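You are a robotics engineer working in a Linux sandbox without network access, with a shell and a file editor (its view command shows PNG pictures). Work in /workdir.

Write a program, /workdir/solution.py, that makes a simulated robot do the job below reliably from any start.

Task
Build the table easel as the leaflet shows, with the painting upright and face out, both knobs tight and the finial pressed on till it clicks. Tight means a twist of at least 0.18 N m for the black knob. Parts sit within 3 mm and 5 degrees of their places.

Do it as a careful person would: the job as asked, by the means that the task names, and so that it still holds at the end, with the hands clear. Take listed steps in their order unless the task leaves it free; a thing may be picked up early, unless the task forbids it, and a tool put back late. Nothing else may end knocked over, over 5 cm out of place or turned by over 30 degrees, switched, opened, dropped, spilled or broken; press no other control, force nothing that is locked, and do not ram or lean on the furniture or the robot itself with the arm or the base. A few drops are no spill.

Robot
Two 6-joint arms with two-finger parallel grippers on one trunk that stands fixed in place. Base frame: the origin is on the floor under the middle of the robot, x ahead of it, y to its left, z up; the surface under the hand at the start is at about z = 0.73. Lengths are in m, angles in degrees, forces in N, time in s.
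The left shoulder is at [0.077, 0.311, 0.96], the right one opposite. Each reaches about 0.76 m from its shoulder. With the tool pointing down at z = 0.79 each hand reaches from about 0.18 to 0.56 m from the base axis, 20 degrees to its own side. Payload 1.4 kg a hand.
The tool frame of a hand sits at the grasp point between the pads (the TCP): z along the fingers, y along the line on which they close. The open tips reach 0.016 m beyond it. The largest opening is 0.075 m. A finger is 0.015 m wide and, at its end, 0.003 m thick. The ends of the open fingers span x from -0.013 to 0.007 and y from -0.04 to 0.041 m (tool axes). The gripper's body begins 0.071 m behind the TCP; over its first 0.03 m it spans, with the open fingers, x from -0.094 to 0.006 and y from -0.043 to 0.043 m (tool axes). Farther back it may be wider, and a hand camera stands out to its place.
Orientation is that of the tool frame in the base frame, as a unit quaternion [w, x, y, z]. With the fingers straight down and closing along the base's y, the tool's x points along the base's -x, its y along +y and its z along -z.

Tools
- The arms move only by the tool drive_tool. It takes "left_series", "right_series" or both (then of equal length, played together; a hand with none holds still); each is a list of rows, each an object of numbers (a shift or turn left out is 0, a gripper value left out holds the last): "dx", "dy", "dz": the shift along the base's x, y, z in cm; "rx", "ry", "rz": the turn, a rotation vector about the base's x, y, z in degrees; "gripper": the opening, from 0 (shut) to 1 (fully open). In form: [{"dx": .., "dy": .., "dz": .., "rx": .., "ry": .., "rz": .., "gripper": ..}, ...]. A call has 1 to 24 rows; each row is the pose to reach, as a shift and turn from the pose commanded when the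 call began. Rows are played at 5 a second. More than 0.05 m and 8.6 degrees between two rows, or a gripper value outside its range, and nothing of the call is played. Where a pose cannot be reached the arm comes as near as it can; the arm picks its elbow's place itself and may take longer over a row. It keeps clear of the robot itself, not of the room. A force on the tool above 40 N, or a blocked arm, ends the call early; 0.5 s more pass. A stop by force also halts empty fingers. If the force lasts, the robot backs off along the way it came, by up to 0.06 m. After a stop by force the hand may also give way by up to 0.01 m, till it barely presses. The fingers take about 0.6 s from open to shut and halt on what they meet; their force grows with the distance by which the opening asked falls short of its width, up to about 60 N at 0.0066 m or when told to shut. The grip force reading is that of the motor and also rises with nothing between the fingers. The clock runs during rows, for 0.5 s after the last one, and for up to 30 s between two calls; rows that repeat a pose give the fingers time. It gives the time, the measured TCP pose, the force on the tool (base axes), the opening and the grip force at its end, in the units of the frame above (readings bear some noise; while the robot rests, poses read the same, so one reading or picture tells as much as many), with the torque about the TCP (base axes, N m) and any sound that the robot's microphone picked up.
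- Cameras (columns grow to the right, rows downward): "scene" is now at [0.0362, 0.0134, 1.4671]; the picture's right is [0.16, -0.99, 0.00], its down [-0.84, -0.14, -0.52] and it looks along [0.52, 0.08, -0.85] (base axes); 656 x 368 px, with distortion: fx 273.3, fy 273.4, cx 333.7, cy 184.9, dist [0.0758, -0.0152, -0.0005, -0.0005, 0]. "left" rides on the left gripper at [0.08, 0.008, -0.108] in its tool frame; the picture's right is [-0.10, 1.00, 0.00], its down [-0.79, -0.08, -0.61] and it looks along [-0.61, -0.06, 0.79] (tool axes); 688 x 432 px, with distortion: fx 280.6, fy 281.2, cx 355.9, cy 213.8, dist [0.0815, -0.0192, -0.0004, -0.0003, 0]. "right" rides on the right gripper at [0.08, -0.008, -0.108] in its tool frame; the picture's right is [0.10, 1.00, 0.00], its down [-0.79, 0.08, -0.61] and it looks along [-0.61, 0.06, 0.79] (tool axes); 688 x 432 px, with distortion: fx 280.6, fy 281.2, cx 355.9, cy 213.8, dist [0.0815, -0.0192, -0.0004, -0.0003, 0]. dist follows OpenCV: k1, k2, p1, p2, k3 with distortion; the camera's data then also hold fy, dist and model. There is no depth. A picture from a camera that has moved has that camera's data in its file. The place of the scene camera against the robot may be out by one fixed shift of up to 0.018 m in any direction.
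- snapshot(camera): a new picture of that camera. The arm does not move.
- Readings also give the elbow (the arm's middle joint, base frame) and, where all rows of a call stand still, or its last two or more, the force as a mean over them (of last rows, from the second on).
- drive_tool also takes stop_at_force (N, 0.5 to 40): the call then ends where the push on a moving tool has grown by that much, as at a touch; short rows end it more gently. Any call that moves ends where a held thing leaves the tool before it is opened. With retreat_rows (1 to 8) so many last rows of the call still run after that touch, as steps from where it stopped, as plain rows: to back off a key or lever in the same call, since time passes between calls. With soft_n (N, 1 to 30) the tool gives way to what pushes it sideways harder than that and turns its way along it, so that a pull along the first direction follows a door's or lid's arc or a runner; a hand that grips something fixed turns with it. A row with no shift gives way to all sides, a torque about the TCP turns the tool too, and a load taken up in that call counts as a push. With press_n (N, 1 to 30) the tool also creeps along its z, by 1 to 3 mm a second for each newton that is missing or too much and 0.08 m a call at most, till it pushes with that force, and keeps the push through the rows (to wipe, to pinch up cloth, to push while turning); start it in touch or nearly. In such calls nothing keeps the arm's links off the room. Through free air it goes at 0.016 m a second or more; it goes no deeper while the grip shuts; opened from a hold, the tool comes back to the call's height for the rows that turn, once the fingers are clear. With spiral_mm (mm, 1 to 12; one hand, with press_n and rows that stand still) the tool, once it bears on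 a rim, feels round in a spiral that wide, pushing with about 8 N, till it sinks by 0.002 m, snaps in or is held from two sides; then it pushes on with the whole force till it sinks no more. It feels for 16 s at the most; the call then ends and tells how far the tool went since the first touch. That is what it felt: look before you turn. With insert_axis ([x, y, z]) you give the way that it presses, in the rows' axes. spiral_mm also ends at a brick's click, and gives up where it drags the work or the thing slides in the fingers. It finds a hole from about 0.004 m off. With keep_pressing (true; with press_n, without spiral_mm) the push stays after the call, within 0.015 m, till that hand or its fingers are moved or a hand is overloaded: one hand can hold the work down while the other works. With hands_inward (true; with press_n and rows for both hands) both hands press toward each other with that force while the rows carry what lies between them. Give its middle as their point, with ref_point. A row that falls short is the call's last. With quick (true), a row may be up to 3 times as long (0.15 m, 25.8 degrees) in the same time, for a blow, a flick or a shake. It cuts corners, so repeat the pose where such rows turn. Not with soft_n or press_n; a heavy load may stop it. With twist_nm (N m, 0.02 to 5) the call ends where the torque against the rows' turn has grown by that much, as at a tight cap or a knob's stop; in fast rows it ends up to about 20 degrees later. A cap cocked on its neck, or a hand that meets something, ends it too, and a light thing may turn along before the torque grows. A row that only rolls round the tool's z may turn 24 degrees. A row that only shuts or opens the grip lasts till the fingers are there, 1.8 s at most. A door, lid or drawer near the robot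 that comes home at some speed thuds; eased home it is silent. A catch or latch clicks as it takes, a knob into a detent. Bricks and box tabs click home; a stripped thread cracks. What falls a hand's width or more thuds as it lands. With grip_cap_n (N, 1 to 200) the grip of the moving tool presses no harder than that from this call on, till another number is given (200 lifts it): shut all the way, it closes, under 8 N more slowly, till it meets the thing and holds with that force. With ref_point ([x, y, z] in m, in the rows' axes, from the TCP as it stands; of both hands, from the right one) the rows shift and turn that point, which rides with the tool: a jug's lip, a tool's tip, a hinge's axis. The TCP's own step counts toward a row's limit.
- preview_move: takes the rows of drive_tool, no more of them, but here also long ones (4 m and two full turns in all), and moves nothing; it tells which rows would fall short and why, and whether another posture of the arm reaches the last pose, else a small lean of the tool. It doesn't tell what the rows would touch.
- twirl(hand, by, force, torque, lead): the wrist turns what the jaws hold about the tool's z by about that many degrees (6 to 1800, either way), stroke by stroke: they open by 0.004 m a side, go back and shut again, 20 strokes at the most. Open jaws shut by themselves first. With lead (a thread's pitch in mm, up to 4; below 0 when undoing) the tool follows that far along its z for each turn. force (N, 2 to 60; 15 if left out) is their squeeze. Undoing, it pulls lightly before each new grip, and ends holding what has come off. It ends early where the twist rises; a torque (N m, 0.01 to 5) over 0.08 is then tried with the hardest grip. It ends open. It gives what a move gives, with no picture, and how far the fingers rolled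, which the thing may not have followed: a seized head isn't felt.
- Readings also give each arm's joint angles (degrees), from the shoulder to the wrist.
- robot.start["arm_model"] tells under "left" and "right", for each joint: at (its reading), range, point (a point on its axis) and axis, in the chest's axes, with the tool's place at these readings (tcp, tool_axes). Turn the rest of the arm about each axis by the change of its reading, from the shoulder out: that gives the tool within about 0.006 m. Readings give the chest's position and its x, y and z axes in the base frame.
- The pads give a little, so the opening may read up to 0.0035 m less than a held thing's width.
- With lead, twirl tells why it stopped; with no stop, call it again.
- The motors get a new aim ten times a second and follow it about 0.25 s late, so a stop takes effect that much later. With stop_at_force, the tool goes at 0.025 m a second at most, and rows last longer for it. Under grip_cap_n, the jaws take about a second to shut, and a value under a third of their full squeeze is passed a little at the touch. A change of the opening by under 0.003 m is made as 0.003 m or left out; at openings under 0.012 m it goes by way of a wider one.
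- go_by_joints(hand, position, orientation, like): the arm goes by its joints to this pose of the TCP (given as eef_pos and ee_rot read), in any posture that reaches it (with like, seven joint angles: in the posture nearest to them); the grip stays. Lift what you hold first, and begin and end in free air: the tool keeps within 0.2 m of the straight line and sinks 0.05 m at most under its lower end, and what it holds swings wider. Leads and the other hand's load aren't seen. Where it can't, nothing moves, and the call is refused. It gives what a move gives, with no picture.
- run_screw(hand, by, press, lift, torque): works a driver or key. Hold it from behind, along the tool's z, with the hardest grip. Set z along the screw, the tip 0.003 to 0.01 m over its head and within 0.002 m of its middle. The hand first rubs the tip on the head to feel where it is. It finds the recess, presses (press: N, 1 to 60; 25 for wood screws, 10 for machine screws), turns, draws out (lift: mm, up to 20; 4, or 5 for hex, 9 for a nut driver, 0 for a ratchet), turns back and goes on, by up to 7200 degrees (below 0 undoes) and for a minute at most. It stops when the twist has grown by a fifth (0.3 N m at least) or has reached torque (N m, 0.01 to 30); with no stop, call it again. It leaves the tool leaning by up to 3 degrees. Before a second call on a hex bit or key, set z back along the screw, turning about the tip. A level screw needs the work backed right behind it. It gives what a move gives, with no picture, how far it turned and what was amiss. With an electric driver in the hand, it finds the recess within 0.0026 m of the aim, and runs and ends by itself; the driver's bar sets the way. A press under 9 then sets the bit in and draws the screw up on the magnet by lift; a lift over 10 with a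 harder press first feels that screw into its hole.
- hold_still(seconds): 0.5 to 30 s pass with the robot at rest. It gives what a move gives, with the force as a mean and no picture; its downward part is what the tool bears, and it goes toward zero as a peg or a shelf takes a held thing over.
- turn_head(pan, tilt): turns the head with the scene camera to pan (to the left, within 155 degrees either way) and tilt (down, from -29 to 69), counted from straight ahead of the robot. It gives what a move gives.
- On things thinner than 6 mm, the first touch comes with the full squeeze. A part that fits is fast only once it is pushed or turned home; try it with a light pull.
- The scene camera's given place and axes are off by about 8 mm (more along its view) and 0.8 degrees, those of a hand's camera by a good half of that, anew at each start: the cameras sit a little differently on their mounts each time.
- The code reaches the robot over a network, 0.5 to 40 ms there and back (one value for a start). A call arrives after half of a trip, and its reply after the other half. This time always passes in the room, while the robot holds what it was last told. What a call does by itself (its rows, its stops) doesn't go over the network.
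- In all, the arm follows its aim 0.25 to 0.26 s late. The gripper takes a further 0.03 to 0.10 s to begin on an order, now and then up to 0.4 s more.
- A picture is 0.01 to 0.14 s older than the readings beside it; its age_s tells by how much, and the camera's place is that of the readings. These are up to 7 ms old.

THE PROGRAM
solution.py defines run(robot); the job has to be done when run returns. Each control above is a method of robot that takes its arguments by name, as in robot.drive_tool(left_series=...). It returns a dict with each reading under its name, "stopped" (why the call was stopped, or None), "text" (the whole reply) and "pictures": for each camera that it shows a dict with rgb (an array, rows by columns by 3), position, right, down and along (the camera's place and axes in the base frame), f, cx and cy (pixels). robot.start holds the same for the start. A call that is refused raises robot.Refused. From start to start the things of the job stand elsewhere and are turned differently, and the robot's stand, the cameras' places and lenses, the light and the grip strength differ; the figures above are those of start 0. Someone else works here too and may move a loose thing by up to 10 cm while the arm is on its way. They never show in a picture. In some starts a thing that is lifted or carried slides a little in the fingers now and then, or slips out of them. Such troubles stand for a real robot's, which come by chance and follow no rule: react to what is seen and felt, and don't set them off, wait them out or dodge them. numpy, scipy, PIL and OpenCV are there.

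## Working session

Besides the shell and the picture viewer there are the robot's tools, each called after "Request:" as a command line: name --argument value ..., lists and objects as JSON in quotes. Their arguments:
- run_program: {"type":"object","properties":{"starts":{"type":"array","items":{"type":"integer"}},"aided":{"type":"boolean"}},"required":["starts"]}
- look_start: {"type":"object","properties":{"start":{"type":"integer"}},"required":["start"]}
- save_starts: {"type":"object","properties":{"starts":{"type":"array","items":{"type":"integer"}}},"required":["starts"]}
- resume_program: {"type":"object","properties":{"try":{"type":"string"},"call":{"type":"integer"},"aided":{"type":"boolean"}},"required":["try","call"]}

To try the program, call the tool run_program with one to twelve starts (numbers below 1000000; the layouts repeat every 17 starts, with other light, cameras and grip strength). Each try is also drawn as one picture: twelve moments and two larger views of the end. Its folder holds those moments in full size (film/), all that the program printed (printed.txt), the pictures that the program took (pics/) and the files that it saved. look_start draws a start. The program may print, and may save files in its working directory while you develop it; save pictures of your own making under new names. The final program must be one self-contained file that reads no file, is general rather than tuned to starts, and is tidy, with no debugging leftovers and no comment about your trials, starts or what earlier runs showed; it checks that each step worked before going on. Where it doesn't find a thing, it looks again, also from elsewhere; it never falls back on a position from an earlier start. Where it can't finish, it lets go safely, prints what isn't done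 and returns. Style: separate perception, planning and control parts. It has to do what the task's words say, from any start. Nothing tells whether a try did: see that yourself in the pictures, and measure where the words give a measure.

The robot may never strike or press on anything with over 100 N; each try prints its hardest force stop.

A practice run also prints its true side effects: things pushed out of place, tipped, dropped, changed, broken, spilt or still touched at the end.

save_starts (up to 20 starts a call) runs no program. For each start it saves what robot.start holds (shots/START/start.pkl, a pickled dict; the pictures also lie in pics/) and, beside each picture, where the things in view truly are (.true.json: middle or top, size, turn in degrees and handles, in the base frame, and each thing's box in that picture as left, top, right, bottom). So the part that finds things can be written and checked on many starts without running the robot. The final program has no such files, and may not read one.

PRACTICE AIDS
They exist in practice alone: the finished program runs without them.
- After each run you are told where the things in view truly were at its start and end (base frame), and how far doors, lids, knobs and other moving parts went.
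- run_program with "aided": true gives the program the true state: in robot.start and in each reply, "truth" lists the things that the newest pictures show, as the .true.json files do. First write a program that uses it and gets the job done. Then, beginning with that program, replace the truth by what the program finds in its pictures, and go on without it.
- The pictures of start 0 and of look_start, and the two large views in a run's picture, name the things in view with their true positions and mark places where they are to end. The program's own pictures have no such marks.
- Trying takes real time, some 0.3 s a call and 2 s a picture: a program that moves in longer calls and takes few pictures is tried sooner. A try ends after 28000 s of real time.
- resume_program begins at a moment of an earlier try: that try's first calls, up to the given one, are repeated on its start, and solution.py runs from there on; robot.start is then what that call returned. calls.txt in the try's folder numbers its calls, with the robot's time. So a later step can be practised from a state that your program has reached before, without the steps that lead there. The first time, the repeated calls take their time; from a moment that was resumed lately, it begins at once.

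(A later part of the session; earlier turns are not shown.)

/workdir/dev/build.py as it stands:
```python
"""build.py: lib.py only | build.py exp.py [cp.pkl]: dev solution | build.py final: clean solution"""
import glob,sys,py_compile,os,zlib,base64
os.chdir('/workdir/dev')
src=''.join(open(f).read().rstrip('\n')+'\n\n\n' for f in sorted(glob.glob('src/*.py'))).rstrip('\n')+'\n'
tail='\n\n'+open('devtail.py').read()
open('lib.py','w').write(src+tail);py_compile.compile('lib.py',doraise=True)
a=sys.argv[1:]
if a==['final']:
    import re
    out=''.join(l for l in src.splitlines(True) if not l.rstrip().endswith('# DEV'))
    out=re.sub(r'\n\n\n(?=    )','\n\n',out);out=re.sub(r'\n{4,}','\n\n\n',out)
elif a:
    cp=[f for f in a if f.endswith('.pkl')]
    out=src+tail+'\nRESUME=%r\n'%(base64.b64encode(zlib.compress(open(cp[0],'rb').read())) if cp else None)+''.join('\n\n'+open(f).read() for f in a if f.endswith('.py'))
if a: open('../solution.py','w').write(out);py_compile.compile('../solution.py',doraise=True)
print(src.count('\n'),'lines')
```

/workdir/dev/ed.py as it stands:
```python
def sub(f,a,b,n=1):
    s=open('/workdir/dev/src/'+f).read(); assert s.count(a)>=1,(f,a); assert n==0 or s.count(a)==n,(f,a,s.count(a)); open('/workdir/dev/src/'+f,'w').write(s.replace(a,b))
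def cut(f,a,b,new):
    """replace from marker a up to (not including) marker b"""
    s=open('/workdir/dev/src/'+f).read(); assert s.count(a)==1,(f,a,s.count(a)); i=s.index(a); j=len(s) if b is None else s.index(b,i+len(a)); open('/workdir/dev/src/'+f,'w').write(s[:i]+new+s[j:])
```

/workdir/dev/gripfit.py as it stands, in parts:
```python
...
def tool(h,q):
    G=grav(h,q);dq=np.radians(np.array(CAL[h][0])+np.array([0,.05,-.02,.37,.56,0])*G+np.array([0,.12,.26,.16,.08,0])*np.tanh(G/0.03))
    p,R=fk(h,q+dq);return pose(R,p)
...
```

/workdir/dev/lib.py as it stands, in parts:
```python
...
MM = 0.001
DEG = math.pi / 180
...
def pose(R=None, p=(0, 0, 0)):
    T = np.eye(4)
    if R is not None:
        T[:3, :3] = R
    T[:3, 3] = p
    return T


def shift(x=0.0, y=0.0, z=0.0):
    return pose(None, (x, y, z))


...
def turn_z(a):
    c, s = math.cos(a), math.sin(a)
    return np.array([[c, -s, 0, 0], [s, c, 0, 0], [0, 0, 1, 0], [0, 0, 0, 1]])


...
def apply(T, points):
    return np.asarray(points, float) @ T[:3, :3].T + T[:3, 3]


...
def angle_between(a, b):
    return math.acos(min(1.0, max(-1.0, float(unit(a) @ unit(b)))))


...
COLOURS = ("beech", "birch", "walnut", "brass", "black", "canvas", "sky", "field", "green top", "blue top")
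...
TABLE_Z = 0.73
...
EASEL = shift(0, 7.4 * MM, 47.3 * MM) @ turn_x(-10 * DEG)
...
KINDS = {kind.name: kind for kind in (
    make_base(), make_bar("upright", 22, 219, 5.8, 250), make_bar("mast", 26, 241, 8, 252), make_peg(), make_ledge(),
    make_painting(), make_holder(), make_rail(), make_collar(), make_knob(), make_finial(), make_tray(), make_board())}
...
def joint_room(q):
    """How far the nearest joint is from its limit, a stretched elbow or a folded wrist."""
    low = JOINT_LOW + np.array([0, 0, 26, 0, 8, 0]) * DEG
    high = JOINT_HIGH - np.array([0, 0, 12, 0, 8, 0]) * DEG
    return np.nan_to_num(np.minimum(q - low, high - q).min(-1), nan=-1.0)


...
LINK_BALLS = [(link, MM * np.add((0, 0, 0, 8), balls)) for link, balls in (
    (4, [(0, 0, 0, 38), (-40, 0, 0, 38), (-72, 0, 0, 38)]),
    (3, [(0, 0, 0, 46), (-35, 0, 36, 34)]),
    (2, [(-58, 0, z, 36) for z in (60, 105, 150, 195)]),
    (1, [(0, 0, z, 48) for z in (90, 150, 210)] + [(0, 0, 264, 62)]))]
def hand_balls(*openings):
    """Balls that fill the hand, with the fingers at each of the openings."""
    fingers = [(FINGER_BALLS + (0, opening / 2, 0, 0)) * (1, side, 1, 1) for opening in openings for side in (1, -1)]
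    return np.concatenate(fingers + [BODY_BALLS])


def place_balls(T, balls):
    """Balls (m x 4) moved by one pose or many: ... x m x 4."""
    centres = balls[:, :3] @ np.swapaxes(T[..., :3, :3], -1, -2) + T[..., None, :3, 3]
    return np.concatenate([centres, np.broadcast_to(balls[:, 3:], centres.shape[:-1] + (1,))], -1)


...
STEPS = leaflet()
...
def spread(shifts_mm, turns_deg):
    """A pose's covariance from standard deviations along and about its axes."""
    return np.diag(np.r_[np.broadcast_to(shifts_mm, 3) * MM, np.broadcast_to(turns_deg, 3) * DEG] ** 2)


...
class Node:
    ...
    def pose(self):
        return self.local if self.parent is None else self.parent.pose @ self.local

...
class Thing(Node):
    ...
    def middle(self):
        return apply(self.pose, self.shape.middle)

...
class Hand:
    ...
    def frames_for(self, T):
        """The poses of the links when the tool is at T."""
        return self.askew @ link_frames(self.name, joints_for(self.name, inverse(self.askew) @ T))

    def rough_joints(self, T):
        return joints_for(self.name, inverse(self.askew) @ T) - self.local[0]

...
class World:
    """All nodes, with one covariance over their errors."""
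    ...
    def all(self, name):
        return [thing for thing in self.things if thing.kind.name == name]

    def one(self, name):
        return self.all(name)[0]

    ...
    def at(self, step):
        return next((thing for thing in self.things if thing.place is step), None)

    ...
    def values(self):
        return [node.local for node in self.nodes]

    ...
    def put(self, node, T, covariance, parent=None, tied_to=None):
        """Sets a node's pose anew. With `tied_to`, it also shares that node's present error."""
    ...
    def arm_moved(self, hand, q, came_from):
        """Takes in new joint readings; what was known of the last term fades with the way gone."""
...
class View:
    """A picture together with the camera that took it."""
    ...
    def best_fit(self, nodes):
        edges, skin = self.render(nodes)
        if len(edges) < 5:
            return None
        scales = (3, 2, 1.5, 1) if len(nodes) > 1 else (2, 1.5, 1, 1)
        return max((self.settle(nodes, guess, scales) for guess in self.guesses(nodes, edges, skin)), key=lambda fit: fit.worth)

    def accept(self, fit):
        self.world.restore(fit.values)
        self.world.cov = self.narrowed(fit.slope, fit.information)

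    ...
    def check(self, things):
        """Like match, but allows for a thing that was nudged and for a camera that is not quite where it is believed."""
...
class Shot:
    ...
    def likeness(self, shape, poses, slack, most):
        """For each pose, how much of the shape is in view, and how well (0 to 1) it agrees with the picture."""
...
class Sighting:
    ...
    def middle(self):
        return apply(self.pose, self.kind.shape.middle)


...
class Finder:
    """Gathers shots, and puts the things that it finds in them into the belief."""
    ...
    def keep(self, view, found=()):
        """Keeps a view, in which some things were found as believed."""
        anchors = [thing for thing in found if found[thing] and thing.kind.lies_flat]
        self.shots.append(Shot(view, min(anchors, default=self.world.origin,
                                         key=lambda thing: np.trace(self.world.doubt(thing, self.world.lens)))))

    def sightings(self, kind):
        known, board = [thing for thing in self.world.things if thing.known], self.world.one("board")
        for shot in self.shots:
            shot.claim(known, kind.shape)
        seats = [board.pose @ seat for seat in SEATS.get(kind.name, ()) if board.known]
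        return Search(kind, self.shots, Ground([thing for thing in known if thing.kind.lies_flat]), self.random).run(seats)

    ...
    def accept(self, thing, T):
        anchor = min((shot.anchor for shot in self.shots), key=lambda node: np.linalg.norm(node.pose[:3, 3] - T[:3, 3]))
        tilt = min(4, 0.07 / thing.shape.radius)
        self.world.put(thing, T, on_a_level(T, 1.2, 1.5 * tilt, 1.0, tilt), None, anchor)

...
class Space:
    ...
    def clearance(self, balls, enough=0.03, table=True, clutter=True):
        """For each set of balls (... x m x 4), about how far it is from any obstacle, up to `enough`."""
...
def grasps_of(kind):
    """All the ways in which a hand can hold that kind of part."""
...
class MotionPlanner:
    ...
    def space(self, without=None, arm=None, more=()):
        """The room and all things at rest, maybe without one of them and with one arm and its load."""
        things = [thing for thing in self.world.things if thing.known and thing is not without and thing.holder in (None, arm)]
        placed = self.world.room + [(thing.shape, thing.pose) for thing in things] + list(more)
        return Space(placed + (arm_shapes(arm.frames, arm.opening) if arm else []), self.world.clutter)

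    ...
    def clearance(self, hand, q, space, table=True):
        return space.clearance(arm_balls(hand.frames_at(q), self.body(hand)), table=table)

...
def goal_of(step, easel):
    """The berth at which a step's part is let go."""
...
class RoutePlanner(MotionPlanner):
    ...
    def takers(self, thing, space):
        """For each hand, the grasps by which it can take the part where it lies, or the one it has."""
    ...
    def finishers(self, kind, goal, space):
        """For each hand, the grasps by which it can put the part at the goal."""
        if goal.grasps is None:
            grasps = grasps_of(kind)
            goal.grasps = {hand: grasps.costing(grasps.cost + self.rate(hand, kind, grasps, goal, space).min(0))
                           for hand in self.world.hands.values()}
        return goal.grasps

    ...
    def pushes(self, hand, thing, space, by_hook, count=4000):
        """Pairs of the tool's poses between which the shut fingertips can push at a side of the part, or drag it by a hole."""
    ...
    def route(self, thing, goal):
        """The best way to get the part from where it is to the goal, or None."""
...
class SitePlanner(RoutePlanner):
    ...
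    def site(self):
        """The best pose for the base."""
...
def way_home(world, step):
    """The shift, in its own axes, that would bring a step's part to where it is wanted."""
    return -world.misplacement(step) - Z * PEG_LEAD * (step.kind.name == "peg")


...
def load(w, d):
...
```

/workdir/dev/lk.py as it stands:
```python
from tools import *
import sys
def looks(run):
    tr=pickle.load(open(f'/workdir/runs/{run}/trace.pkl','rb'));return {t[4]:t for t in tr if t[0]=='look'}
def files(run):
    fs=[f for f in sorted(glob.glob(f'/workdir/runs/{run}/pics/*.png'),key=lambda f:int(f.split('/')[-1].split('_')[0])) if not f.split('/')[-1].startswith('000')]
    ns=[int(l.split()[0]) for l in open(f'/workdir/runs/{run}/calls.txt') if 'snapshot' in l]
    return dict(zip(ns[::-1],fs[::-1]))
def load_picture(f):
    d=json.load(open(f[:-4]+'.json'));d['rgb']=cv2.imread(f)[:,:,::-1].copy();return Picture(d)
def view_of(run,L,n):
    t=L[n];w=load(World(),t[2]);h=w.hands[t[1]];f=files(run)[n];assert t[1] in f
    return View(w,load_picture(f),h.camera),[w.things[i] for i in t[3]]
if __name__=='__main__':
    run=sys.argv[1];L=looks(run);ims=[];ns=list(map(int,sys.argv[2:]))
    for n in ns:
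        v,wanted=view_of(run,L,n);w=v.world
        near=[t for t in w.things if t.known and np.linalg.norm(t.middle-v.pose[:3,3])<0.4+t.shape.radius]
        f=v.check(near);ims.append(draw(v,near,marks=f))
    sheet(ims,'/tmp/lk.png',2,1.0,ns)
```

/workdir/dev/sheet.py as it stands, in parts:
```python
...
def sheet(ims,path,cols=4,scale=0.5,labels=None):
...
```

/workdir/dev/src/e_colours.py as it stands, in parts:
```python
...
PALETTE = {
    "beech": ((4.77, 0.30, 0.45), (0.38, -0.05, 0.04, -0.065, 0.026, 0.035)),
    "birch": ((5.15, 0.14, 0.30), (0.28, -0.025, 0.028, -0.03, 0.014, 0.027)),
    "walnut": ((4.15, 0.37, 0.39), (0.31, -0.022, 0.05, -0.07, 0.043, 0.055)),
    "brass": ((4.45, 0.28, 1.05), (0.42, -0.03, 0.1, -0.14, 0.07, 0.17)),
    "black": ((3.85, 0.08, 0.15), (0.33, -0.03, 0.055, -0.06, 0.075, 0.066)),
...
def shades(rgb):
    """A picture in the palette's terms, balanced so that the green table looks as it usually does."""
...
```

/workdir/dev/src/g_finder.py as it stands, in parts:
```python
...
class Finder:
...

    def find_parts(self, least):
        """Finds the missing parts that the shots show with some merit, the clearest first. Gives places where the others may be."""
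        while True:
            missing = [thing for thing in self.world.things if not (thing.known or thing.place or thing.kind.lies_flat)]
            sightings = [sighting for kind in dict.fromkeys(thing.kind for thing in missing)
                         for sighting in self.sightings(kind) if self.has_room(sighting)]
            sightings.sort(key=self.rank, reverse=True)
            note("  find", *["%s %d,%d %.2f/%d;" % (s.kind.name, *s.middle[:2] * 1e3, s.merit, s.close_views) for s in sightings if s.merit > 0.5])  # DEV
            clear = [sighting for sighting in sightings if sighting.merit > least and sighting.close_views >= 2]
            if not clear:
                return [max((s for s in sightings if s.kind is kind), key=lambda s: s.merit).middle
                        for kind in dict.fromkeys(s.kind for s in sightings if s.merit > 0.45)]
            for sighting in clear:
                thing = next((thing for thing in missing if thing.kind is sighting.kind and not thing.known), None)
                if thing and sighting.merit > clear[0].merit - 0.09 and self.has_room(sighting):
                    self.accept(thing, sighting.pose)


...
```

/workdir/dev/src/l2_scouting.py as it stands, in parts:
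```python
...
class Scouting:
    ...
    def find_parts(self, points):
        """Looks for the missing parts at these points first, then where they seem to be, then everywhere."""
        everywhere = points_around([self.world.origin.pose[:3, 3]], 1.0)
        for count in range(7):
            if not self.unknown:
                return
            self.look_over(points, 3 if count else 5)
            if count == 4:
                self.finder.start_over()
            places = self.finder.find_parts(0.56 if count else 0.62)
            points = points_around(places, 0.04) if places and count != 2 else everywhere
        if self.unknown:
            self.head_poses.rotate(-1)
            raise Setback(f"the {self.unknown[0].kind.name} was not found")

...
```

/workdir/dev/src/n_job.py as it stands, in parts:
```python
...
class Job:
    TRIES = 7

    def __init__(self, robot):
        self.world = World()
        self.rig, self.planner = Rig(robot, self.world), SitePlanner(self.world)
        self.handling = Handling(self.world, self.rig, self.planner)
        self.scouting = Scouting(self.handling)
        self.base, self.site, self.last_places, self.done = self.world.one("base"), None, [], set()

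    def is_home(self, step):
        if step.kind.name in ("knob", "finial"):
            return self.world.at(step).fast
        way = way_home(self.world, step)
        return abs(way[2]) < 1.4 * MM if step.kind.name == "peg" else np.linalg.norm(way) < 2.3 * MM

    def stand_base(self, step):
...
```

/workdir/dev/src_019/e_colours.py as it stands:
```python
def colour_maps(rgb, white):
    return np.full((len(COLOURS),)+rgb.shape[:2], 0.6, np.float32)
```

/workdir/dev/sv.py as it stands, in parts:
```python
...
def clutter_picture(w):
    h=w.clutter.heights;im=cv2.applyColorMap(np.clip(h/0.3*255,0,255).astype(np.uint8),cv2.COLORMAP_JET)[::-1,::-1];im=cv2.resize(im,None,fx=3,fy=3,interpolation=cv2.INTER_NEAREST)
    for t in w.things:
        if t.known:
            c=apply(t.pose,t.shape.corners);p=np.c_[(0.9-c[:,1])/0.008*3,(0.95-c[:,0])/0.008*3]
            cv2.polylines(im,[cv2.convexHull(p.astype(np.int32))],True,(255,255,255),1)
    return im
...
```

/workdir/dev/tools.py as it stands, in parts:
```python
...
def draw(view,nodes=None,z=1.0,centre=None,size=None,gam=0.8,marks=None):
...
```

```bash
cd /workdir/runs; sed -n '/STEP ledge/,$p' 032_start42/log.txt | grep -v "TRUE" | cut -c1-200 | head -48; grep -n "find.*ledge" 032_start42/log.txt | head -8 | cut -c1-330
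```

```text
 475.8 STEP ledge
 475.8   head #237 18.0 [0.81]
 483.0   look left #240 2 bad: ['tray'] [('ledge', 0.87, '[-0.2 0.1 0.2|-0.0 0.0 0.1]')]
 483.0   examine ledge 101.1
 483.0   leads ledge [10.3  5.4 14.7]
 483.0  route ledge 22.0 left shove [[0.622, 0.541, 0.757], [0.577, 0.568, 0.757]]
 491.3   look left #243 2 bad: [] [('ledge', 0.75, '[-0.8 -1.7 2.8|9.7 -4.6 0.8]')]
 502.5 SETBACK the ledge had to be pushed within reach
 502.5 STEP ledge
 507.7   overview left 0.717
 511.6   look left #252 2 bad: [] []
 511.6   overview left 0.305
 514.4   look left #254 2 bad: [] []
 514.4   overview left 0.197
 519.6   look left #256 2 bad: ['rail'] []
 519.6   overview left 0.065
 522.2   look left #258 2 bad: [] []
 522.2   overview left 0.058
 527.9   look left #260 2 bad: [] []
 532.1   overview right 0.009
 532.1   find ledge 586,563 0.53/5;
 532.1   overview left 0.029
 532.1   overview right 0.000
 532.1   find ledge 586,562 0.53/5;
 532.1   overview left 0.030
 532.1   overview right 0.000
 532.1   find ledge 586,562 0.53/5;
 532.1   overview left 0.091
 541.9   look left #264 7 bad: [] []
 541.9   overview left 0.086
 548.4   look left #267 6 bad: [] []
 548.4   overview left 0.079
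 551.3   look left #269 5 bad: [] []
 553.8   overview right 0.099
 556.3   look right #272 2 bad: [] []
 556.3   overview right 0.087
 559.3   look right #274 6 bad: [] []
 559.3   overview right 0.057
 563.1   look right #276 8 bad: [] []
 566.4   find ledge 586,562 0.53/7;
 566.4   overview left 0.033
 566.4   overview right 0.000
 566.4   find painting 525,-304 0.69/3; rail 568,407 0.62/5; ledge 585,562 0.53/7; knob 411,-189 0.75/5; collar 405,-275 0.70/4; finial 405,-323 0.62/4; knob 471,-256 0.64/3; holder 629,-140 0.54/4; f
 566.4   find ledge 586,562 0.54/7; holder 629,-140 0.60/4; collar 551,-257 0.67/3;
 566.4   find ledge 586,562 0.54/7;
 566.4   overview left 0.034
 566.4   overview right 0.000
 566.4   find ledge 586,562 0.54/7;
26:  56.9   find painting 525,-302 0.71/6; mast 566,344 0.64/7; ledge 618,543 0.66/7; upright 565,345 0.63/7; upright 621,519 0.63/7; upright 561,289 0.63/7; rail 612,527 0.64/7; upright 570,578 0.58/7; mast 613,533 0.57/7; knob 410,-187 0.72/7; peg 431,-148 0.69/6; rail 566,408 0.58/7; peg 434,-98 0.68/4; mast 562,289 0.54/6; m
347: 532.1   find ledge 586,563 0.53/5;
350: 532.1   find ledge 586,562 0.53/5;
353: 532.1   find ledge 586,562 0.53/5;
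366: 566.4   find ledge 586,562 0.53/7;
369: 566.4   find painting 525,-304 0.69/3; rail 568,407 0.62/5; ledge 585,562 0.53/7; knob 411,-189 0.75/5; collar 405,-275 0.70/4; finial 405,-323 0.62/4; knob 471,-256 0.64/3; holder 629,-140 0.54/4; finial 608,-142 0.55/3; finial 624,-130 0.54/2; collar 602,-309 0.59/1; knob 462,613 0.53/3; collar 551,-257 0.52/3;
370: 566.4   find ledge 586,562 0.54/7; holder 629,-140 0.60/4; collar 551,-257 0.67/3;
371: 566.4   find ledge 586,562 0.54/7;
```

```bash
cd /workdir/dev; cat > fa1.py <<'EOF'
"""fa1.py RUN kind n...: the finder on these looks; draws the best sighting"""
from lk import *
run,name=sys.argv[1:3];ns=list(map(int,sys.argv[3:]));L=looks(run);fs=files(run)
w=load(World(),L[ns[0]][2]);F=Finder(w);vs=[]
for n in ns:
    for k,h in w.hands.items():
        q,cf,h.opening,_,_=L[n][2]['hands'][k];w.arm_moved(h,q,cf)
    h=w.hands[L[n][1]];v=View(w,load_picture(fs[n]),h.camera)
    F.keep(v,v.check([t for t in w.things if t.known and np.linalg.norm(t.middle-v.pose[:3,3])<0.4+t.shape.radius]));vs.append(v)
S=F.sightings(KINDS[name]);print([(s.middle.round(3).tolist(),round(float(s.merit),2),int(s.close_views),round(angle_between(s.pose[:3,2],Z)/DEG)) for s in S])
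t=next(t for t in w.all(name) if not t.known);F.accept(t,S[0].pose);ims=[]
for v,s in zip(vs,F.shots):
    w.put(w.lens,s.pose,spread(1,.2));a,m=s.likeness(t.shape,S[0].pose[None],0,360)
    f=v.best_fit([t]);print(s.anchor.kind.name if isinstance(s.anchor,Thing) else '-',a.round(),m.round(2),f and 'fit edge %.2f colour %.2f'%(f.edge_share[t],f.colour_share[t]))
    ims.append(draw(v,[t],2.0,t.middle,(480,300)))
sheet(ims,'/tmp/lk.png',3,1.0,ns)
EOF
python fa1.py 032_start42 ledge 252 254 256 258 260
```

```text
[([0.587, 0.563, 0.749], 0.53, 5, 5), ([0.559, 0.591, 0.744], 0.37, 2, 2), ([0.64, 0.523, 0.747], 0.35, 1, 0), ([0.573, 0.181, 0.792], 0.0, 0, 0)]
tray [320.] [0.57] fit edge 0.94 colour 0.48
tray [228.] [0.52] fit edge 0.95 colour 0.33
tray [244.] [0.44] fit edge 0.93 colour 0.20
tray [199.] [0.54] fit edge 0.84 colour 0.50
tray [303.] [0.56] fit edge 0.91 colour 0.51
```

View /tmp/lk.png

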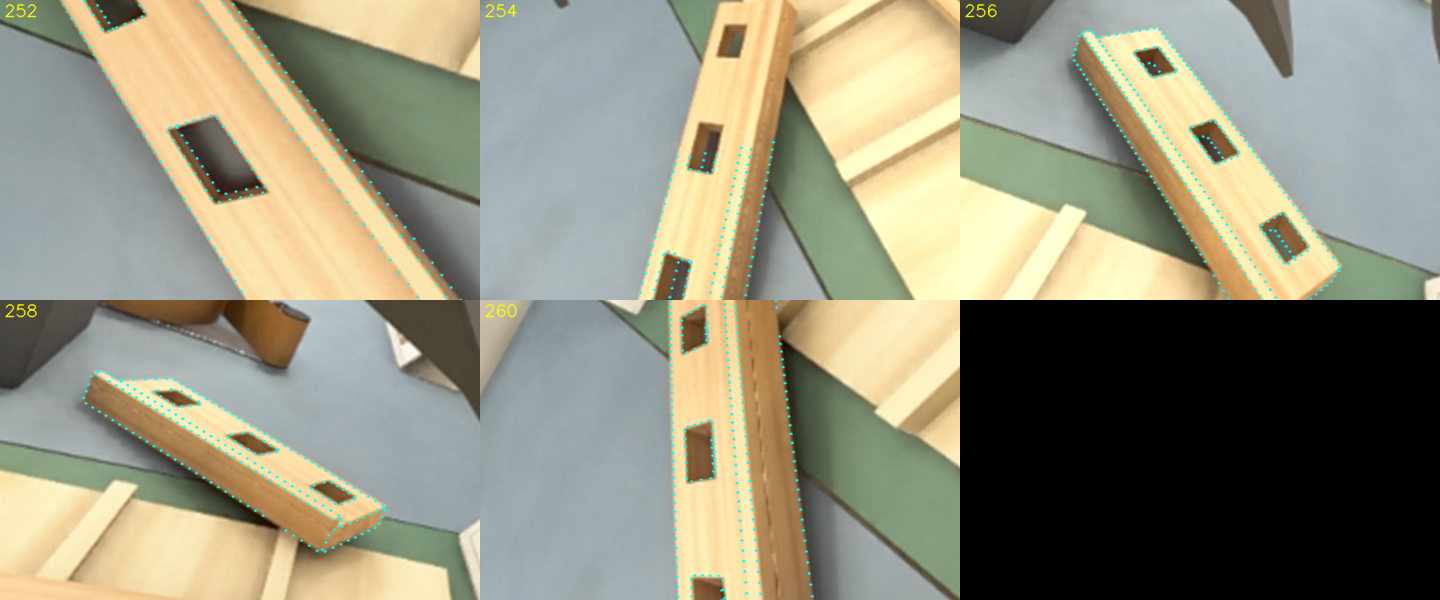

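```bash
cd /workdir/dev; cat src/e_colours.py; python - <<'EOF'
from lk import *
run='032_start42';fs=files(run);L=looks(run)
im=cv2.imread('/tmp/lk.png')
inv=lambda p:(255*(p[::-1]/255.)**(1/0.8)).round()
for name,(x,y) in dict(ledge252=(170,70),ledge256=(1200,105),ledge256b=(1270,185),ledge260=(700,400),tray260=(870,370),tray254=(860,90),tray256=(1010,240)).items(): print(name,inv(im[y-4:y+4,x-4:x+4].mean((0,1))))
EOF
```

```text
# ======================================================================
# Perception, part 2: colours
# ======================================================================

# Per colour, in the logarithms of (brightness, red / green, green / blue): the mean, and the lower triangle of its spread.
PALETTE = {
    "beech": ((4.77, 0.30, 0.45), (0.38, -0.05, 0.04, -0.065, 0.026, 0.035)),
    "birch": ((5.15, 0.14, 0.30), (0.28, -0.025, 0.028, -0.03, 0.014, 0.027)),
    "walnut": ((4.15, 0.37, 0.39), (0.31, -0.022, 0.05, -0.07, 0.043, 0.055)),
    "brass": ((4.45, 0.28, 1.05), (0.42, -0.03, 0.1, -0.14, 0.07, 0.17)),
    "black": ((3.85, 0.08, 0.15), (0.33, -0.03, 0.055, -0.06, 0.075, 0.066)),
    "canvas": ((4.95, 0.08, 0.18), (0.33, -0.017, 0.03, -0.042, 0.024, 0.035)),
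    "sky": ((5.06, -0.08, 0.01), (0.25, 0.023, 0.045, 0.0, 0.04, 0.025)),
    "field": ((4.56, 0.09, 0.79), (0.25, 0.04, 0.2, 0.0, 0.23, 0.1)),
    "green top": ((4.45, -0.23, 0.21), (0.35, 0.0, 0.04, 0.0, 0.0, 0.04)),
    "blue top": ((4.8, -0.115, -0.07), (0.3, 0.0, 0.035, 0.0, 0.02, 0.03))}
TABLE_SHADE = np.array([4.6, -0.235, 0.215])


def shades(rgb):
    """A picture in the palette's terms, balanced so that the green table looks as it usually does."""
    red, green, blue = np.log(cv2.GaussianBlur(rgb.astype(np.float32), (0, 0), 0.8) + 8).transpose(2, 0, 1)
    shade = np.array([(red + green + blue) / 3, red - green, green - blue])
    table = shade[:, (shade[0] > 3.6) & (shade[1] < -0.11) & (shade[2] > 0.05) & (shade[2] < 0.4)]
    if table.shape[1] > 2500:
        shade -= ((np.median(table, 1) - TABLE_SHADE) * (0.6, 1, 1)).astype(np.float32)[:, None, None]
    return shade


def colour_maps(rgb):
    """For each colour, how well (0 to 255) each pixel may be of it."""
    shade, likely = shades(rgb).reshape(3, -1), []
    for mean, triangle in (PALETTE[colour] for colour in COLOURS):
        root = np.zeros((3, 3), np.float32)
        root[np.tril_indices(3)] = triangle
        off = np.linalg.inv(root) @ (shade - np.float32(mean)[:, None])
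        likely.append(1 / np.square(np.square(1 + np.einsum("in,in->n", off, off) / 5)))
    likely = np.array(likely).reshape(-1, *rgb.shape[:2])
    return np.minimum(330 * likely / (likely + 0.3 * likely.max(0) + 0.008), 255).astype(np.uint8)
ledge252 [248. 202. 138.]
ledge256 [254. 234. 162.]
ledge256b [254. 235. 163.]
ledge260 [253. 211. 141.]
tray260 [248. 222. 162.]
tray254 [255. 250. 186.]
tray256 [255. 252. 188.]
```

```bash
cd /workdir/dev; cat > e1.py <<'EOF'
from ed import *
cut('e_colours.py','    """For each colour, how well','        likely.append','''    """For each colour, how well (0 to 255) each pixel may be of it. A pixel whose red is at the limit may truly be redder."""
    shade, likely = shades(rgb).reshape(3, -1), []
    clipped = np.flatnonzero(cv2.GaussianBlur(rgb[..., 0], (0, 0), 0.8) > 244)
    for mean, triangle in (PALETTE[colour] for colour in COLOURS):
        root, off = np.zeros((3, 3), np.float32), shade - np.float32(mean)[:, None]
        root[np.tril_indices(3)] = triangle
        off[1, clipped] = np.maximum(off[1, clipped], off[0, clipped] * root[1, 0] / root[0, 0])
        off = np.linalg.inv(root) @ off
''')
sub('g_finder.py',"""            clear = [sighting for sighting in sightings if sighting.merit > least and sighting.close_views >= 2]
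""","""            clear = [sighting for sighting in sightings if sighting.close_views >= 2
                     and sighting.merit > least - ease * math.log(sighting.kind.shape.radius / (12 * MM))]
""")
sub('g_finder.py','''    def find_parts(self, least):
        """Finds the missing parts that the shots show with some merit, the clearest first. Gives places where the others may be."""''','''    def find_parts(self, least, ease):
        """Finds the missing parts that the shots show with some merit (less for large ones). Gives places where the others may be."""''')
sub('l2_scouting.py',"self.finder.find_parts(0.56 if count else 0.62)","self.finder.find_parts(0.56 if count else 0.62, 0.02 * min(count, 2))")
sub('n_job.py',"""        way = way_home(self.world, step)
        return abs(way[2]) < 1.4 * MM if step.kind.name == "peg" else np.linalg.norm(way) < 2.3 * MM
""","""        return np.all(np.abs(way_home(self.world, step)) / MM < self.LIMITS.get(step.kind.name, (6, 6, 2.3)))
""")
sub('n_job.py',"    TRIES = 7\n","""    TRIES = 7
    # How far (mm) a part may seem to be off along its axes. Across a hole or a bar it has no room to be off at all.
    LIMITS = {"peg": (6, 6, 1.4), "painting": (2.0, 4.5, 2.5)}
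""")
EOF
python e1.py; python build.py; python fa1.py 032_start42 ledge 252 254 256 258 260; sed -n '/STEP right upright/,/STEP left peg/p' ../runs/032_start37/log.txt | grep -v "TRUE\|overview\|move to\|seen" | cut -c1-190 | head -40;  sed -n '/STEP ledge/,$p' ../runs/032_start37/log.txt | grep -v "TRUE\|overview" | cut -c1-200 | head -28
```

```text
3871 lines
[([0.586, 0.563, 0.75], 0.6, 5, 6), ([0.638, 0.525, 0.746], 0.41, 4, 0), ([0.554, 0.595, 0.744], 0.42, 3, 2), ([0.625, 0.604, 0.743], 0.13, 0, 2)]
tray [321.] [0.68] fit edge 0.94 colour 0.75
tray [232.] [0.67] fit edge 0.95 colour 0.78
tray [244.] [0.48] fit edge 0.94 colour 0.30
tray [198.] [0.56] fit edge 0.84 colour 0.55
tray [305.] [0.6] fit edge 0.92 colour 0.59
 321.2 STEP right upright
 321.2   head #152 37.0 [0.88]
 321.2  route upright 4.2 left other hand [-0.  4. 98.] [ 0.   -0.79  0.61] [ 1. -0. -0.] [0.468, -0.126, 0.911]
 333.3   look left #156 4 bad: [] [('upright', 0.91, '[-0.3 -0.0 0.4|0.2 -0.2 0.0]')]
 335.2   look left #158 4 bad: [] [('upright', 0.87, '[-0.6 -0.0 0.3|0.0 0.2 -0.2]')]
 338.9   reach [0.3 -0.2 0.1|-0.1 0.1 0.1]
 339.8   grip 0.0211 0.022 57.8
 341.9   look left #163 4 bad: [] [('upright', 0.89, '[0.0 0.2 -0.3|0.3 -0.0 -0.0]')]
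 341.9  route upright 3.7 left other hand [ 0.  4. 98.] [ 0.   -0.79  0.61] [ 1.  0. -0.] [0.468, -0.125, 0.911]
 344.8   STOP left stopped in row 8 (left hand): the held thing left the tool; the commanded pose is now the measured one None [ 19.38  39.29  95.42  -1.48  84.86 -15.66] [ 52.1   45.32  76.
 346.2 SETBACK the upright slipped out of the fingers
 346.2 STEP right upright
 357.4   look left #172 2 bad: [] []
 364.7   look left #175 4 bad: [] []
 370.1   look left #177 5 bad: [] []
 374.9   look left #179 4 bad: [] []
 380.4   look left #181 8 bad: [] []
 385.9   find upright 603,209 0.73/5; upright 521,230 0.62/4; upright 618,206 0.53/5;
 385.9   find
 391.5   look left #184 6 bad: [] [('upright', 0.81, '[1.6 1.2 3.1|0.7 -0.6 -0.3]')]
 391.5   examine upright 89.4
 391.5   leads upright [11.7 16.5 16. ]
 391.5  route upright 4.5 left other hand [ -9.   0. 100.] [ 0.92 -0.    0.38] [0. 1. 0.] [0.489, 0.149, 0.834]
 396.3   look left #186 5 bad: [] [('upright', 0.64, '[0.2 -14.0 -1.3|0.6 6.6 0.9]')]
 398.6   look left #188 6 bad: ['knob'] [('upright', 0.64, '[-2.6 -1.8 0.8|0.2 -0.6 0.2]')]
 402.4   reach [0.0 1.7 -12.8|0.0 0.6 0.1]
 405.7   reach [-1.6 -1.0 -12.9|0.1 0.5 -0.1]
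 411.6 SETBACK the left arm did not get where it was sent
 411.6 STEP right upright
 411.6   head #197 40.0 [0.88]
 411.6 SETBACK the upright seems to be out of reach
 411.6 STEP right upright
 421.3   look left #201 3 bad: [] []
 424.5   look left #203 7 bad: [] []
 433.3   look left #206 2 bad: [] []
 438.5   look left #208 4 bad: [] []
 445.4   look left #211 1 bad: [] []
 449.4   find upright 548,207 0.77/5; upright 501,219 0.68/5; upright 595,194 0.61/5;
 449.4   find
 455.1   look left #214 8 bad: [] [('upright', 0.89, '[-0.3 -0.0 0.6|0.5 0.1 -1.0]')]
 673.3 STEP ledge
 673.3   head #333 25.0 [0.84]
 681.9   look left #336 3 bad: [] [('ledge', 0.91, '[1.8 1.5 -1.2|1.4 -0.5 -0.2]')]
 681.9   examine ledge 93.9
 681.9   leads ledge [39.   8.8 34.5]
 681.9  route ledge 17.5 left table [-68.  -8.  18.] [ 0.61  0.   -0.79] [-0.  1. -0.] [0.34, -0.187, 0.73]
 691.9   look left #339 3 bad: [] [('ledge', 0.89, '[-0.1 1.1 0.1|0.5 -0.2 -0.1]')]
 693.8   look left #341 3 bad: [] [('ledge', 0.88, '[-0.1 -0.2 1.5|0.2 -0.2 -0.1]')]
 697.3   reach [-0.1 1.3 -2.7|-0.1 0.0 -0.3]
 701.0   reach [-0.7 0.9 -2.6|-0.0 -0.1 -0.2]
 704.6   reach [-1.4 -1.6 -2.0|-0.1 0.1 -0.1]
 708.2   reach [-1.4 0.9 -2.2|-0.2 -0.0 -0.4]
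 709.5   grip 0.0496 0.05 57.9
 711.9   look left #352 3 bad: [] [('ledge', 0.84, '[0.4 -1.5 3.9|0.1 -0.5 -1.2]')]
 711.9  route ledge 14.2 left table [-68.  -8.  18.] [ 0.6   0.01 -0.8 ] [-0.02  1.   -0.  ] [0.315, -0.311, 0.73]
 715.1   STOP left stopped in row 8 (left hand): the held thing left the tool; the commanded pose is now the measured one None [-33.31  44.17  51.3   37.4   81.18 -41.77] [-22.45  15.08  70.88  23.79 
 716.5 SETBACK the ledge slipped out of the fingers
 716.5 STEP ledge
 727.8   look left #361 1 bad: [] []
 734.8   look left #364 2 bad: [] []
 737.3   look left #366 2 bad: [] []
 742.6   look left #368 2 bad: [] []
 746.6   look left #370 2 bad: [] []
 752.1   find ledge 601,724 0.70/5; ledge 545,714 0.50/5;
 752.1   find
 758.0   look left #373 1 bad: [] [('ledge', 0.8, '[-6.0 2.2 3.0|-7.6 -0.3 -0.9]')]
 758.0   examine ledge 69.2
 758.0   leads ledge [23.8 -5.4 27.8]
```

```bash
cd /workdir/dev; sed -n '/STEP ledge/,$p' ../runs/032_start37/log.txt | grep -v "TRUE\|overview\|bad: \[\] \[\]" | cut -c1-160 | sed -n '24,40p'; python - <<'EOF'
from sv import *
run='032_start37';L=looks(run);tr=pickle.load(open(f'/workdir/runs/{run}/trace.pkl','rb'))
print([ (t[1],[(x['centre'],x['yaw'],x['tilt']) for x in t[2] if x['name']=='easel ledge']) for t in tr if t[0]=='truth' and t[1] in (352,361,373)])
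print([ (t[1],[(x['centre'],x['yaw'],x['tilt']) for x in t[2] if x['name']=='easel upright' and x['centre'][2]<0.8]) for t in tr if t[0]=='truth' and t[1] in (184,185,186,188,197,214)])
ims=[]
for n in (361,373):
    v,_=view_of(run,L,n);ims.append(draw(v))
w=v.world;c=clutter_picture(w);ims.append(cv2.resize(c,(688,432)))
sheet(ims,'/tmp/lk.png',3,0.7)
EOF
```

```text
 767.5   look left #376 3 bad: [] [('ledge', 0.73, '[-1.5 -4.6 -2.4|0.2 2.3 -0.3]')]
 767.5   examine ledge 74.6
 767.5   leads ledge [40.6 11.6 46. ]
 767.5 SETBACK the ledge seems to be out of reach
 767.5 STEP ledge
 796.9   find ledge 607,722 0.68/5;
 796.9   find
 801.9   look left #393 3 bad: [] [('ledge', 0.78, '[-0.3 -0.0 -0.2|-1.2 -0.8 -0.1]')]
 801.9   examine ledge 81.0
 801.9   leads ledge [ 22.  -10.   22.5]
 809.6   look left #396 1 bad: [] [('ledge', 0.84, '[-2.8 -2.1 -2.6|-0.1 0.4 0.0]')]
 809.6   examine ledge 71.8
 809.6   leads ledge [33.8 17.2 22.6]
 809.6 SETBACK the ledge seems to be out of reach
 809.6 STEP ledge
 849.5   find ledge 607,722 0.69/5;
 849.5   find
[(352, [([0.611, 0.648, 0.772], -1.0, 0)]), (361, [([0.589, 0.724, 0.737], 10.0, 171)]), (373, [([0.589, 0.724, 0.737], 10.0, 171)])]
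[(184, [([0.59, 0.205, 0.741], 113.0, 90)]), (185, [([0.531, 0.207, 0.741], 158.0, 90)]), (186, [([0.531, 0.207, 0.741], 158.0, 90)]), (188, [([0.531, 0.207, 0.741], 158.0, 90)]), (197, [([0.531, 0.207, 0.741], 158.0, 90)]), (214, [([0.531, 0.207, 0.741], 158.0, 90)])]
```

View /tmp/lk.png

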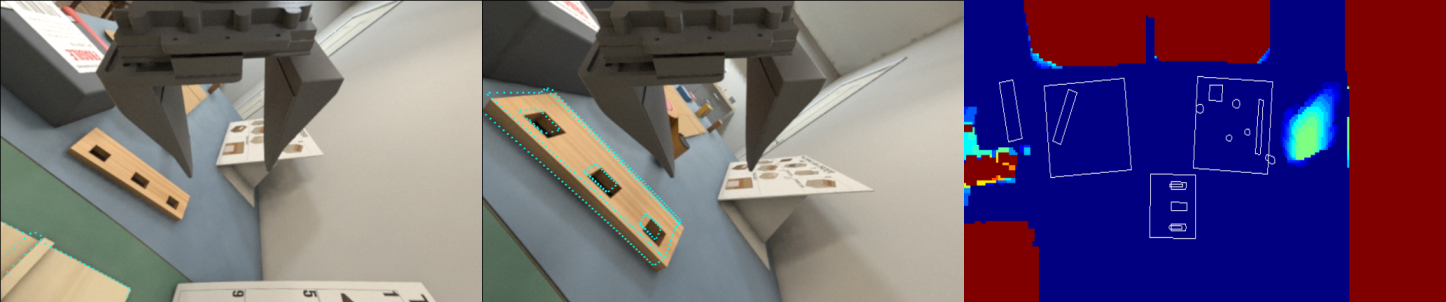

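```bash
cd /workdir/dev; cat > rt1.py <<'EOF'
from lk import *
run,n=sys.argv[1],int(sys.argv[2]);L=looks(run);v,(t,*_)=view_of(run,L,n);w=v.world;v.check([t])
P=SitePlanner(w);st=next(s for s in STEPS if s.kind is t.kind and not w.at(s));goal=goal_of(st,w.one('base').pose@EASEL);sp=P.space(without=t)
print(t.middle,t.pose[:3,:3].round(2),apply(t.pose,t.shape.corners)[:,2].min())
print('takers',{h.name:len(g) for h,g in P.takers(t,sp).items()},'finishers',{h.name:len(g) for h,g in P.finishers(t.kind,goal,sp).items()})
for h in w.hands.values(): print(h.name,[len(P.pushes(h,t,sp,k)) for k in (False,True)])
r=P.route(t,goal);print(r and (r.cost,r.then,r.hand.name))
EOF
python rt1.py 032_start37 376
```

```text
[0.61 0.73 0.74] [[ 0.99  0.17  0.01]
 [ 0.17 -0.97  0.16]
 [ 0.03 -0.15 -0.99]] 0.727367036669
takers {'left': 0, 'right': 0} finishers {'left': 0, 'right': 0}
left [0, 1]
right [0, 0]
None
```

```bash
cd /workdir/runs; grep -n "site\|  ledge\|TRUE\|find easel\|head #" 032_start37/log.txt | cut -c1-130 | head -24; for r in 02[4-9]* 03*; do echo -n "$r: "; grep "^ *[0-9.]* *site\|    ledge" $r/log.txt | awk '{printf "%s ", $0}' | sed 's/  */ /g' | cut -c1-200; echo; done
```

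```text
2:   2.5   TRUE #1 [0.412, 0.157] 179.0
3:   5.3   find easel ([0.425, 0.171], 179, 4.16)
37:  87.5   site [0.3  0.06] -96 43.0
44:  87.5     ledge 7.8 left other hand
53:  87.5   site [0.28 0.  ] 180 43.1
60:  87.5     ledge 11.0 left other hand
69:  87.5   site [0.3 0. ] -96 43.3
76:  87.5   site [0.3  0.12] 180 43.7
83:  87.5     ledge 12.8 left other hand
97: 130.4   TRUE #40 [0.408, 0.159] 179.0
100: 134.2   TRUE #42 [0.283, 0.116] 179.0
102: 136.4   TRUE #44 [0.282, 0.12] 180.0
103: 138.5   TRUE #45 [0.281, 0.122] 180.0
108: 141.8   head #49 25.0 [0.83]
154: 220.2   head #100 4.0 [0.]
200: 321.2   head #152 37.0 [0.88]
234: 411.6   head #197 40.0 [0.88]
293: 523.9   head #256 26.0 [0.83]
313: 578.3   TRUE #280 [0.28, 0.122] 179.0 ('peg', [-66, -24, 23])
316: 580.5   TRUE #281 [0.28, 0.122] 179.0 ('peg', [-67, -13, 22])
322: 586.5   TRUE #284 [0.281, 0.121] 179.0 ('peg', [-65, -2, 23])
329: 592.6   TRUE #288 [0.281, 0.121] 179.0 ('peg', [-66, 0, 22])
335: 594.9   head #292 35.0 [0.85]
349: 635.0   find easel ([0.299, 0.12], 179, 7.6)
024_start3: 
024_start5: 
025_start3: 
025_start5: 
026_start0:  65.7 site [0.42 0.06] -168 30.6 65.7 ledge 7.4 left other hand 65.7 site [0.38 0.06] 180 32.2 65.7 ledge 9.2 left other hand 

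026_start1:  114.1 site [0.3 0.03] 180 36.8 114.1 ledge 9.5 left other hand 

026_start2:  54.9 site [0.38 0. ] 180 34.8 54.9 ledge 15.6 left table 54.9 site [0.38 0.03] 168 34.8 54.9 ledge 15.5 left table 54.9 site [0.3 0.03] 180 34.8 54.9 ledge 15.5 left table 54.9 site [0.36 0. ] 156 34

026_start4:  91.0 site [ 0.3 -0.09] 168 31.5 91.0 ledge 8.2 left other hand 91.0 site [ 0.38 -0.03] 180 31.5 91.0 ledge 9.0 left other hand 91.0 site [ 0.34 -0.03] 168 31.6 91.0 ledge 9.1 left other hand 91.0 sit

027_start20:  81.5 site [ 0.3 -0.03] -96 37.3 81.5 ledge 6.0 left other hand 81.5 site [0.3 0.06] -96 37.8 81.5 ledge 6.8 left other hand 81.5 site [0.3 0.12] 180 38.2 81.5 ledge 12.5 left other hand 81.5 site [0.

027_start22:  52.9 site [0.38 0.03] 180 30.6 52.9 ledge 15.5 left table 52.9 site [0.42 0.06] -168 31.0 52.9 ledge 4.5 left goal 52.9 site [0.32 0.03] 180 32.0 52.9 ledge 15.5 left table 52.9 site [0.36 0.06] -168

027_start25:  57.7 site [0.4 0.06] -168 32.3 57.7 ledge 14.5 left table 57.7 site [0.36 0.09] -168 33.8 57.7 ledge 14.6 left table 57.7 site [0.32 0.06] -84 34.9 57.7 ledge 6.4 left other hand 57.7 site [0.3 0.09]

027_start33:  99.4 site [0.42 0.03] -168 33.7 99.4 ledge 8.6 left other hand 99.4 site [0.38 0.03] 180 34.7 99.4 ledge 10.1 left other hand 99.4 site [0.42 0.09] -168 34.7 99.4 ledge 10.7 left other hand 99.4 site

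028_start20: 
029_start20: 
030_start20: 
031_start28:  127.6 site [0.38 0. ] 156 39.2 127.6 ledge 21.0 left shove 127.6 site [0.34 0.06] 168 39.4 127.6 ledge 11.5 left other hand 127.6 site [0.34 0. ] 156 39.4 127.6 ledge 8.9 left other hand 127.6 site [

031_start37: 
031_start39:  101.9 site [0.4 0.03] -168 30.2 101.9 ledge 15.5 left table 101.9 site [0.44 0.06] -168 30.7 101.9 ledge 9.5 left other hand 101.9 site [0.36 0.03] 180 30.9 101.9 ledge 15.5 left table 101.9 site [0.

031_start42: 
032_start28:  105.7 site [0.36 0. ] 156 33.8 105.7 ledge 16.1 left table 105.7 site [0.36 0.06] 168 33.8 105.7 ledge 16.1 left table 105.7 site [0.4 0.06] 168 33.9 105.7 ledge 16.0 left table 105.7 site [0.44 0.03

032_start37:  87.5 site [0.3 0.06] -96 43.0 87.5 ledge 7.8 left other hand 87.5 site [0.28 0. ] 180 43.1 87.5 ledge 11.0 left other hand 87.5 site [0.3 0. ] -96 43.3 87.5 site [0.3 0.12] 180 43.7 87.5 ledge 12.8 l

032_start42:  86.3 site [0.42 0.09] -168 36.5 86.3 ledge 21.9 left shove 86.3 site [ 0.28 -0.06] -96 36.9 86.3 ledge 21.9 left shove 86.3 site [0.36 0.09] -168 37.6 86.3 ledge 22.1 left shove 86.3 site [ 0.28 -0.1

032_start44:  52.0 site [ 0.3 -0.06] 168 33.5 52.0 ledge 11.8 left other hand 52.0 site [0.34 0. ] 180 33.8 52.0 ledge 20.4 left shove 52.0 site [0.38 0. ] 180 34.0 52.0 ledge 20.5 left shove 52.0 site [ 0.34 -0.0
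grep: 024_start3/log.txt: No such file or directory
grep: 024_start5/log.txt: No such file or directory
```

```bash
cd /workdir/runs; grep -c "" /dev/null; grep -H "base is not where" 0*/printed.txt | cut -c1-120; cd ../dev; cat > lf1.py <<'EOF'
"""why the ledge has no finishers: joint room against clearance"""
from lk import *
def study(w,site,name='ledge'):
    P=SitePlanner(w);b=w.one('base');b.local=site;b.parent=None
    st=next(s for s in STEPS if s.name==name)
    for t in w.things:
        if not t.kind.lies_flat: t.place=None
    for e in STEPS[1:STEPS.index(st)]:
        t=next(t for t in w.all(e.kind.name) if not t.place);w.put(t,b.pose@EASEL@e.place,spread(.3,.2),b,b);t.place=e
    t=next(t for t in w.all(st.kind.name) if not t.place);goal=goal_of(st,site@EASEL);sp=P.space(without=t);G=grasps_of(t.kind)
    for h in w.hands.values():
        tools=goal.pose@G.tool;S=goal.stations
        Q=np.array([h.rough_joints(be@tools@af) for be,af,_ in S]);room=joint_room(Q)
        for lab,r in (('all',room.min(0)),('noback',np.delete(room,1,0).min(0))):
            live=np.flatnonzero(r>0.5*DEG);o=[]
            for k in live:
                fr=h.frames_for(np.array([be@tools[k]@af for be,af,_ in S]))
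                gh=min(sp.clearance(place_balls(f[6],hand_balls(G.width[k]+s[2]))) for f,s in zip(fr,S))
                gl=min(sp.clearance(place_balls(fr[:,l],bl)).min() for l,bl in LINK_BALLS)
                o.append((r[k]/DEG,gh/MM,gl/MM,k))
            o=np.array(o).reshape(-1,4);ok=o[(o[:,1]>1)&(o[:,2]>1)];ok=ok[np.argsort(-ok[:,0])]
            hk=o[o[:,1]>1];hk=hk[np.argsort(-hk[:,0])]
            print('  ',h.name,lab,'reach',len(o),'hand ok',len(hk),hk[:1,:3].round(),'all ok',len(ok),ok[:1,:3].round(),*[(G.tool[int(k),:3,3]/MM).round().tolist()+G.tool[int(k),:3,2].round(1).tolist() for k in ok[:1,3]])
if __name__=='__main__':
    w=load(World(),looks('032_start37')[376][2])
    for x,y,a in ((0.299,0.12,179),(0.38,0.03,180),(0.42,0.06,-168),(0.3,0.06,-96)):
        print(x,y,a);study(w,shift(x,y,TABLE_Z)@turn_z(a*DEG))
EOF
python lf1.py
```

```text
0
017_start4/printed.txt:  64.1 MISSING the base is not where it was
019_start6/printed.txt:  70.4 MISSING the base is not where it was
020_start2/printed.txt: 115.3 MISSING the base is not where it was
020_start7/printed.txt:  70.4 MISSING the base is not where it was
032_start28/printed.txt:left knob: the base is not where it was
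032_start37/printed.txt:right peg: the base is not where it was
0.299 0.12 179
   left all reach 274 hand ok 7 [[ 3. 10. 21.]] all ok 7 [[ 3. 10. 21.]] [-25.0, -33.0, 10.0, -0.4, 0.9, 0.0]
   left noback reach 292 hand ok 17 [[10.  1. 30.]] all ok 17 [[10.  1. 30.]] [-55.0, -40.0, 10.0, -0.4, 0.9, 0.0]
   right all reach 447 hand ok 0 [] all ok 0 []
   right noback reach 454 hand ok 0 [] all ok 0 []
0.38 0.03 180
   left all reach 241 hand ok 61 [[18.  2. 30.]] all ok 61 [[18.  2. 30.]] [-58.0, -41.0, 10.0, -0.4, 0.9, 0.0]
   left noback reach 272 hand ok 82 [[20.  9. 30.]] all ok 82 [[20.  9. 30.]] [-25.0, -29.0, 10.0, -0.3, 1.0, 0.0]
   right all reach 279 hand ok 0 [] all ok 0 []
   right noback reach 289 hand ok 0 [] all ok 0 []
0.42 0.06 -168
   left all reach 236 hand ok 78 [[23.  1. 26.]] all ok 73 [[23.  1. 26.]] [70.0, -8.0, 12.0, -0.9, 0.0, -0.5]
   left noback reach 282 hand ok 97 [[23.  1. 30.]] all ok 92 [[23.  1. 30.]] [-60.0, -41.0, 10.0, -0.3, 1.0, 0.0]
   right all reach 238 hand ok 13 [[26.  1. 30.]] all ok 3 [[26.  1. 30.]] [70.0, -8.0, 17.0, -0.9, 0.0, -0.5]
   right noback reach 267 hand ok 20 [[31.  1. 30.]] all ok 3 [[31.  1. 30.]] [70.0, -8.0, 17.0, -0.9, 0.0, -0.5]
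0.3 0.06 -96
   left all reach 336 hand ok 12 [[ 4.  1. 30.]] all ok 12 [[ 4.  1. 30.]] [-70.0, -8.0, 16.0, 0.8, 0.0, -0.6]
   left noback reach 350 hand ok 12 [[ 4.  1. 30.]] all ok 12 [[ 4.  1. 30.]] [-70.0, -8.0, 16.0, 0.8, 0.0, -0.6]
   right all reach 332 hand ok 14 [[18.  1. 30.]] all ok 14 [[18.  1. 30.]] [70.0, -8.0, 17.0, -0.9, 0.0, -0.5]
   right noback reach 349 hand ok 14 [[21.  1. 30.]] all ok 14 [[21.  1. 30.]] [70.0, -8.0, 17.0, -0.9, 0.0, -0.5]
```

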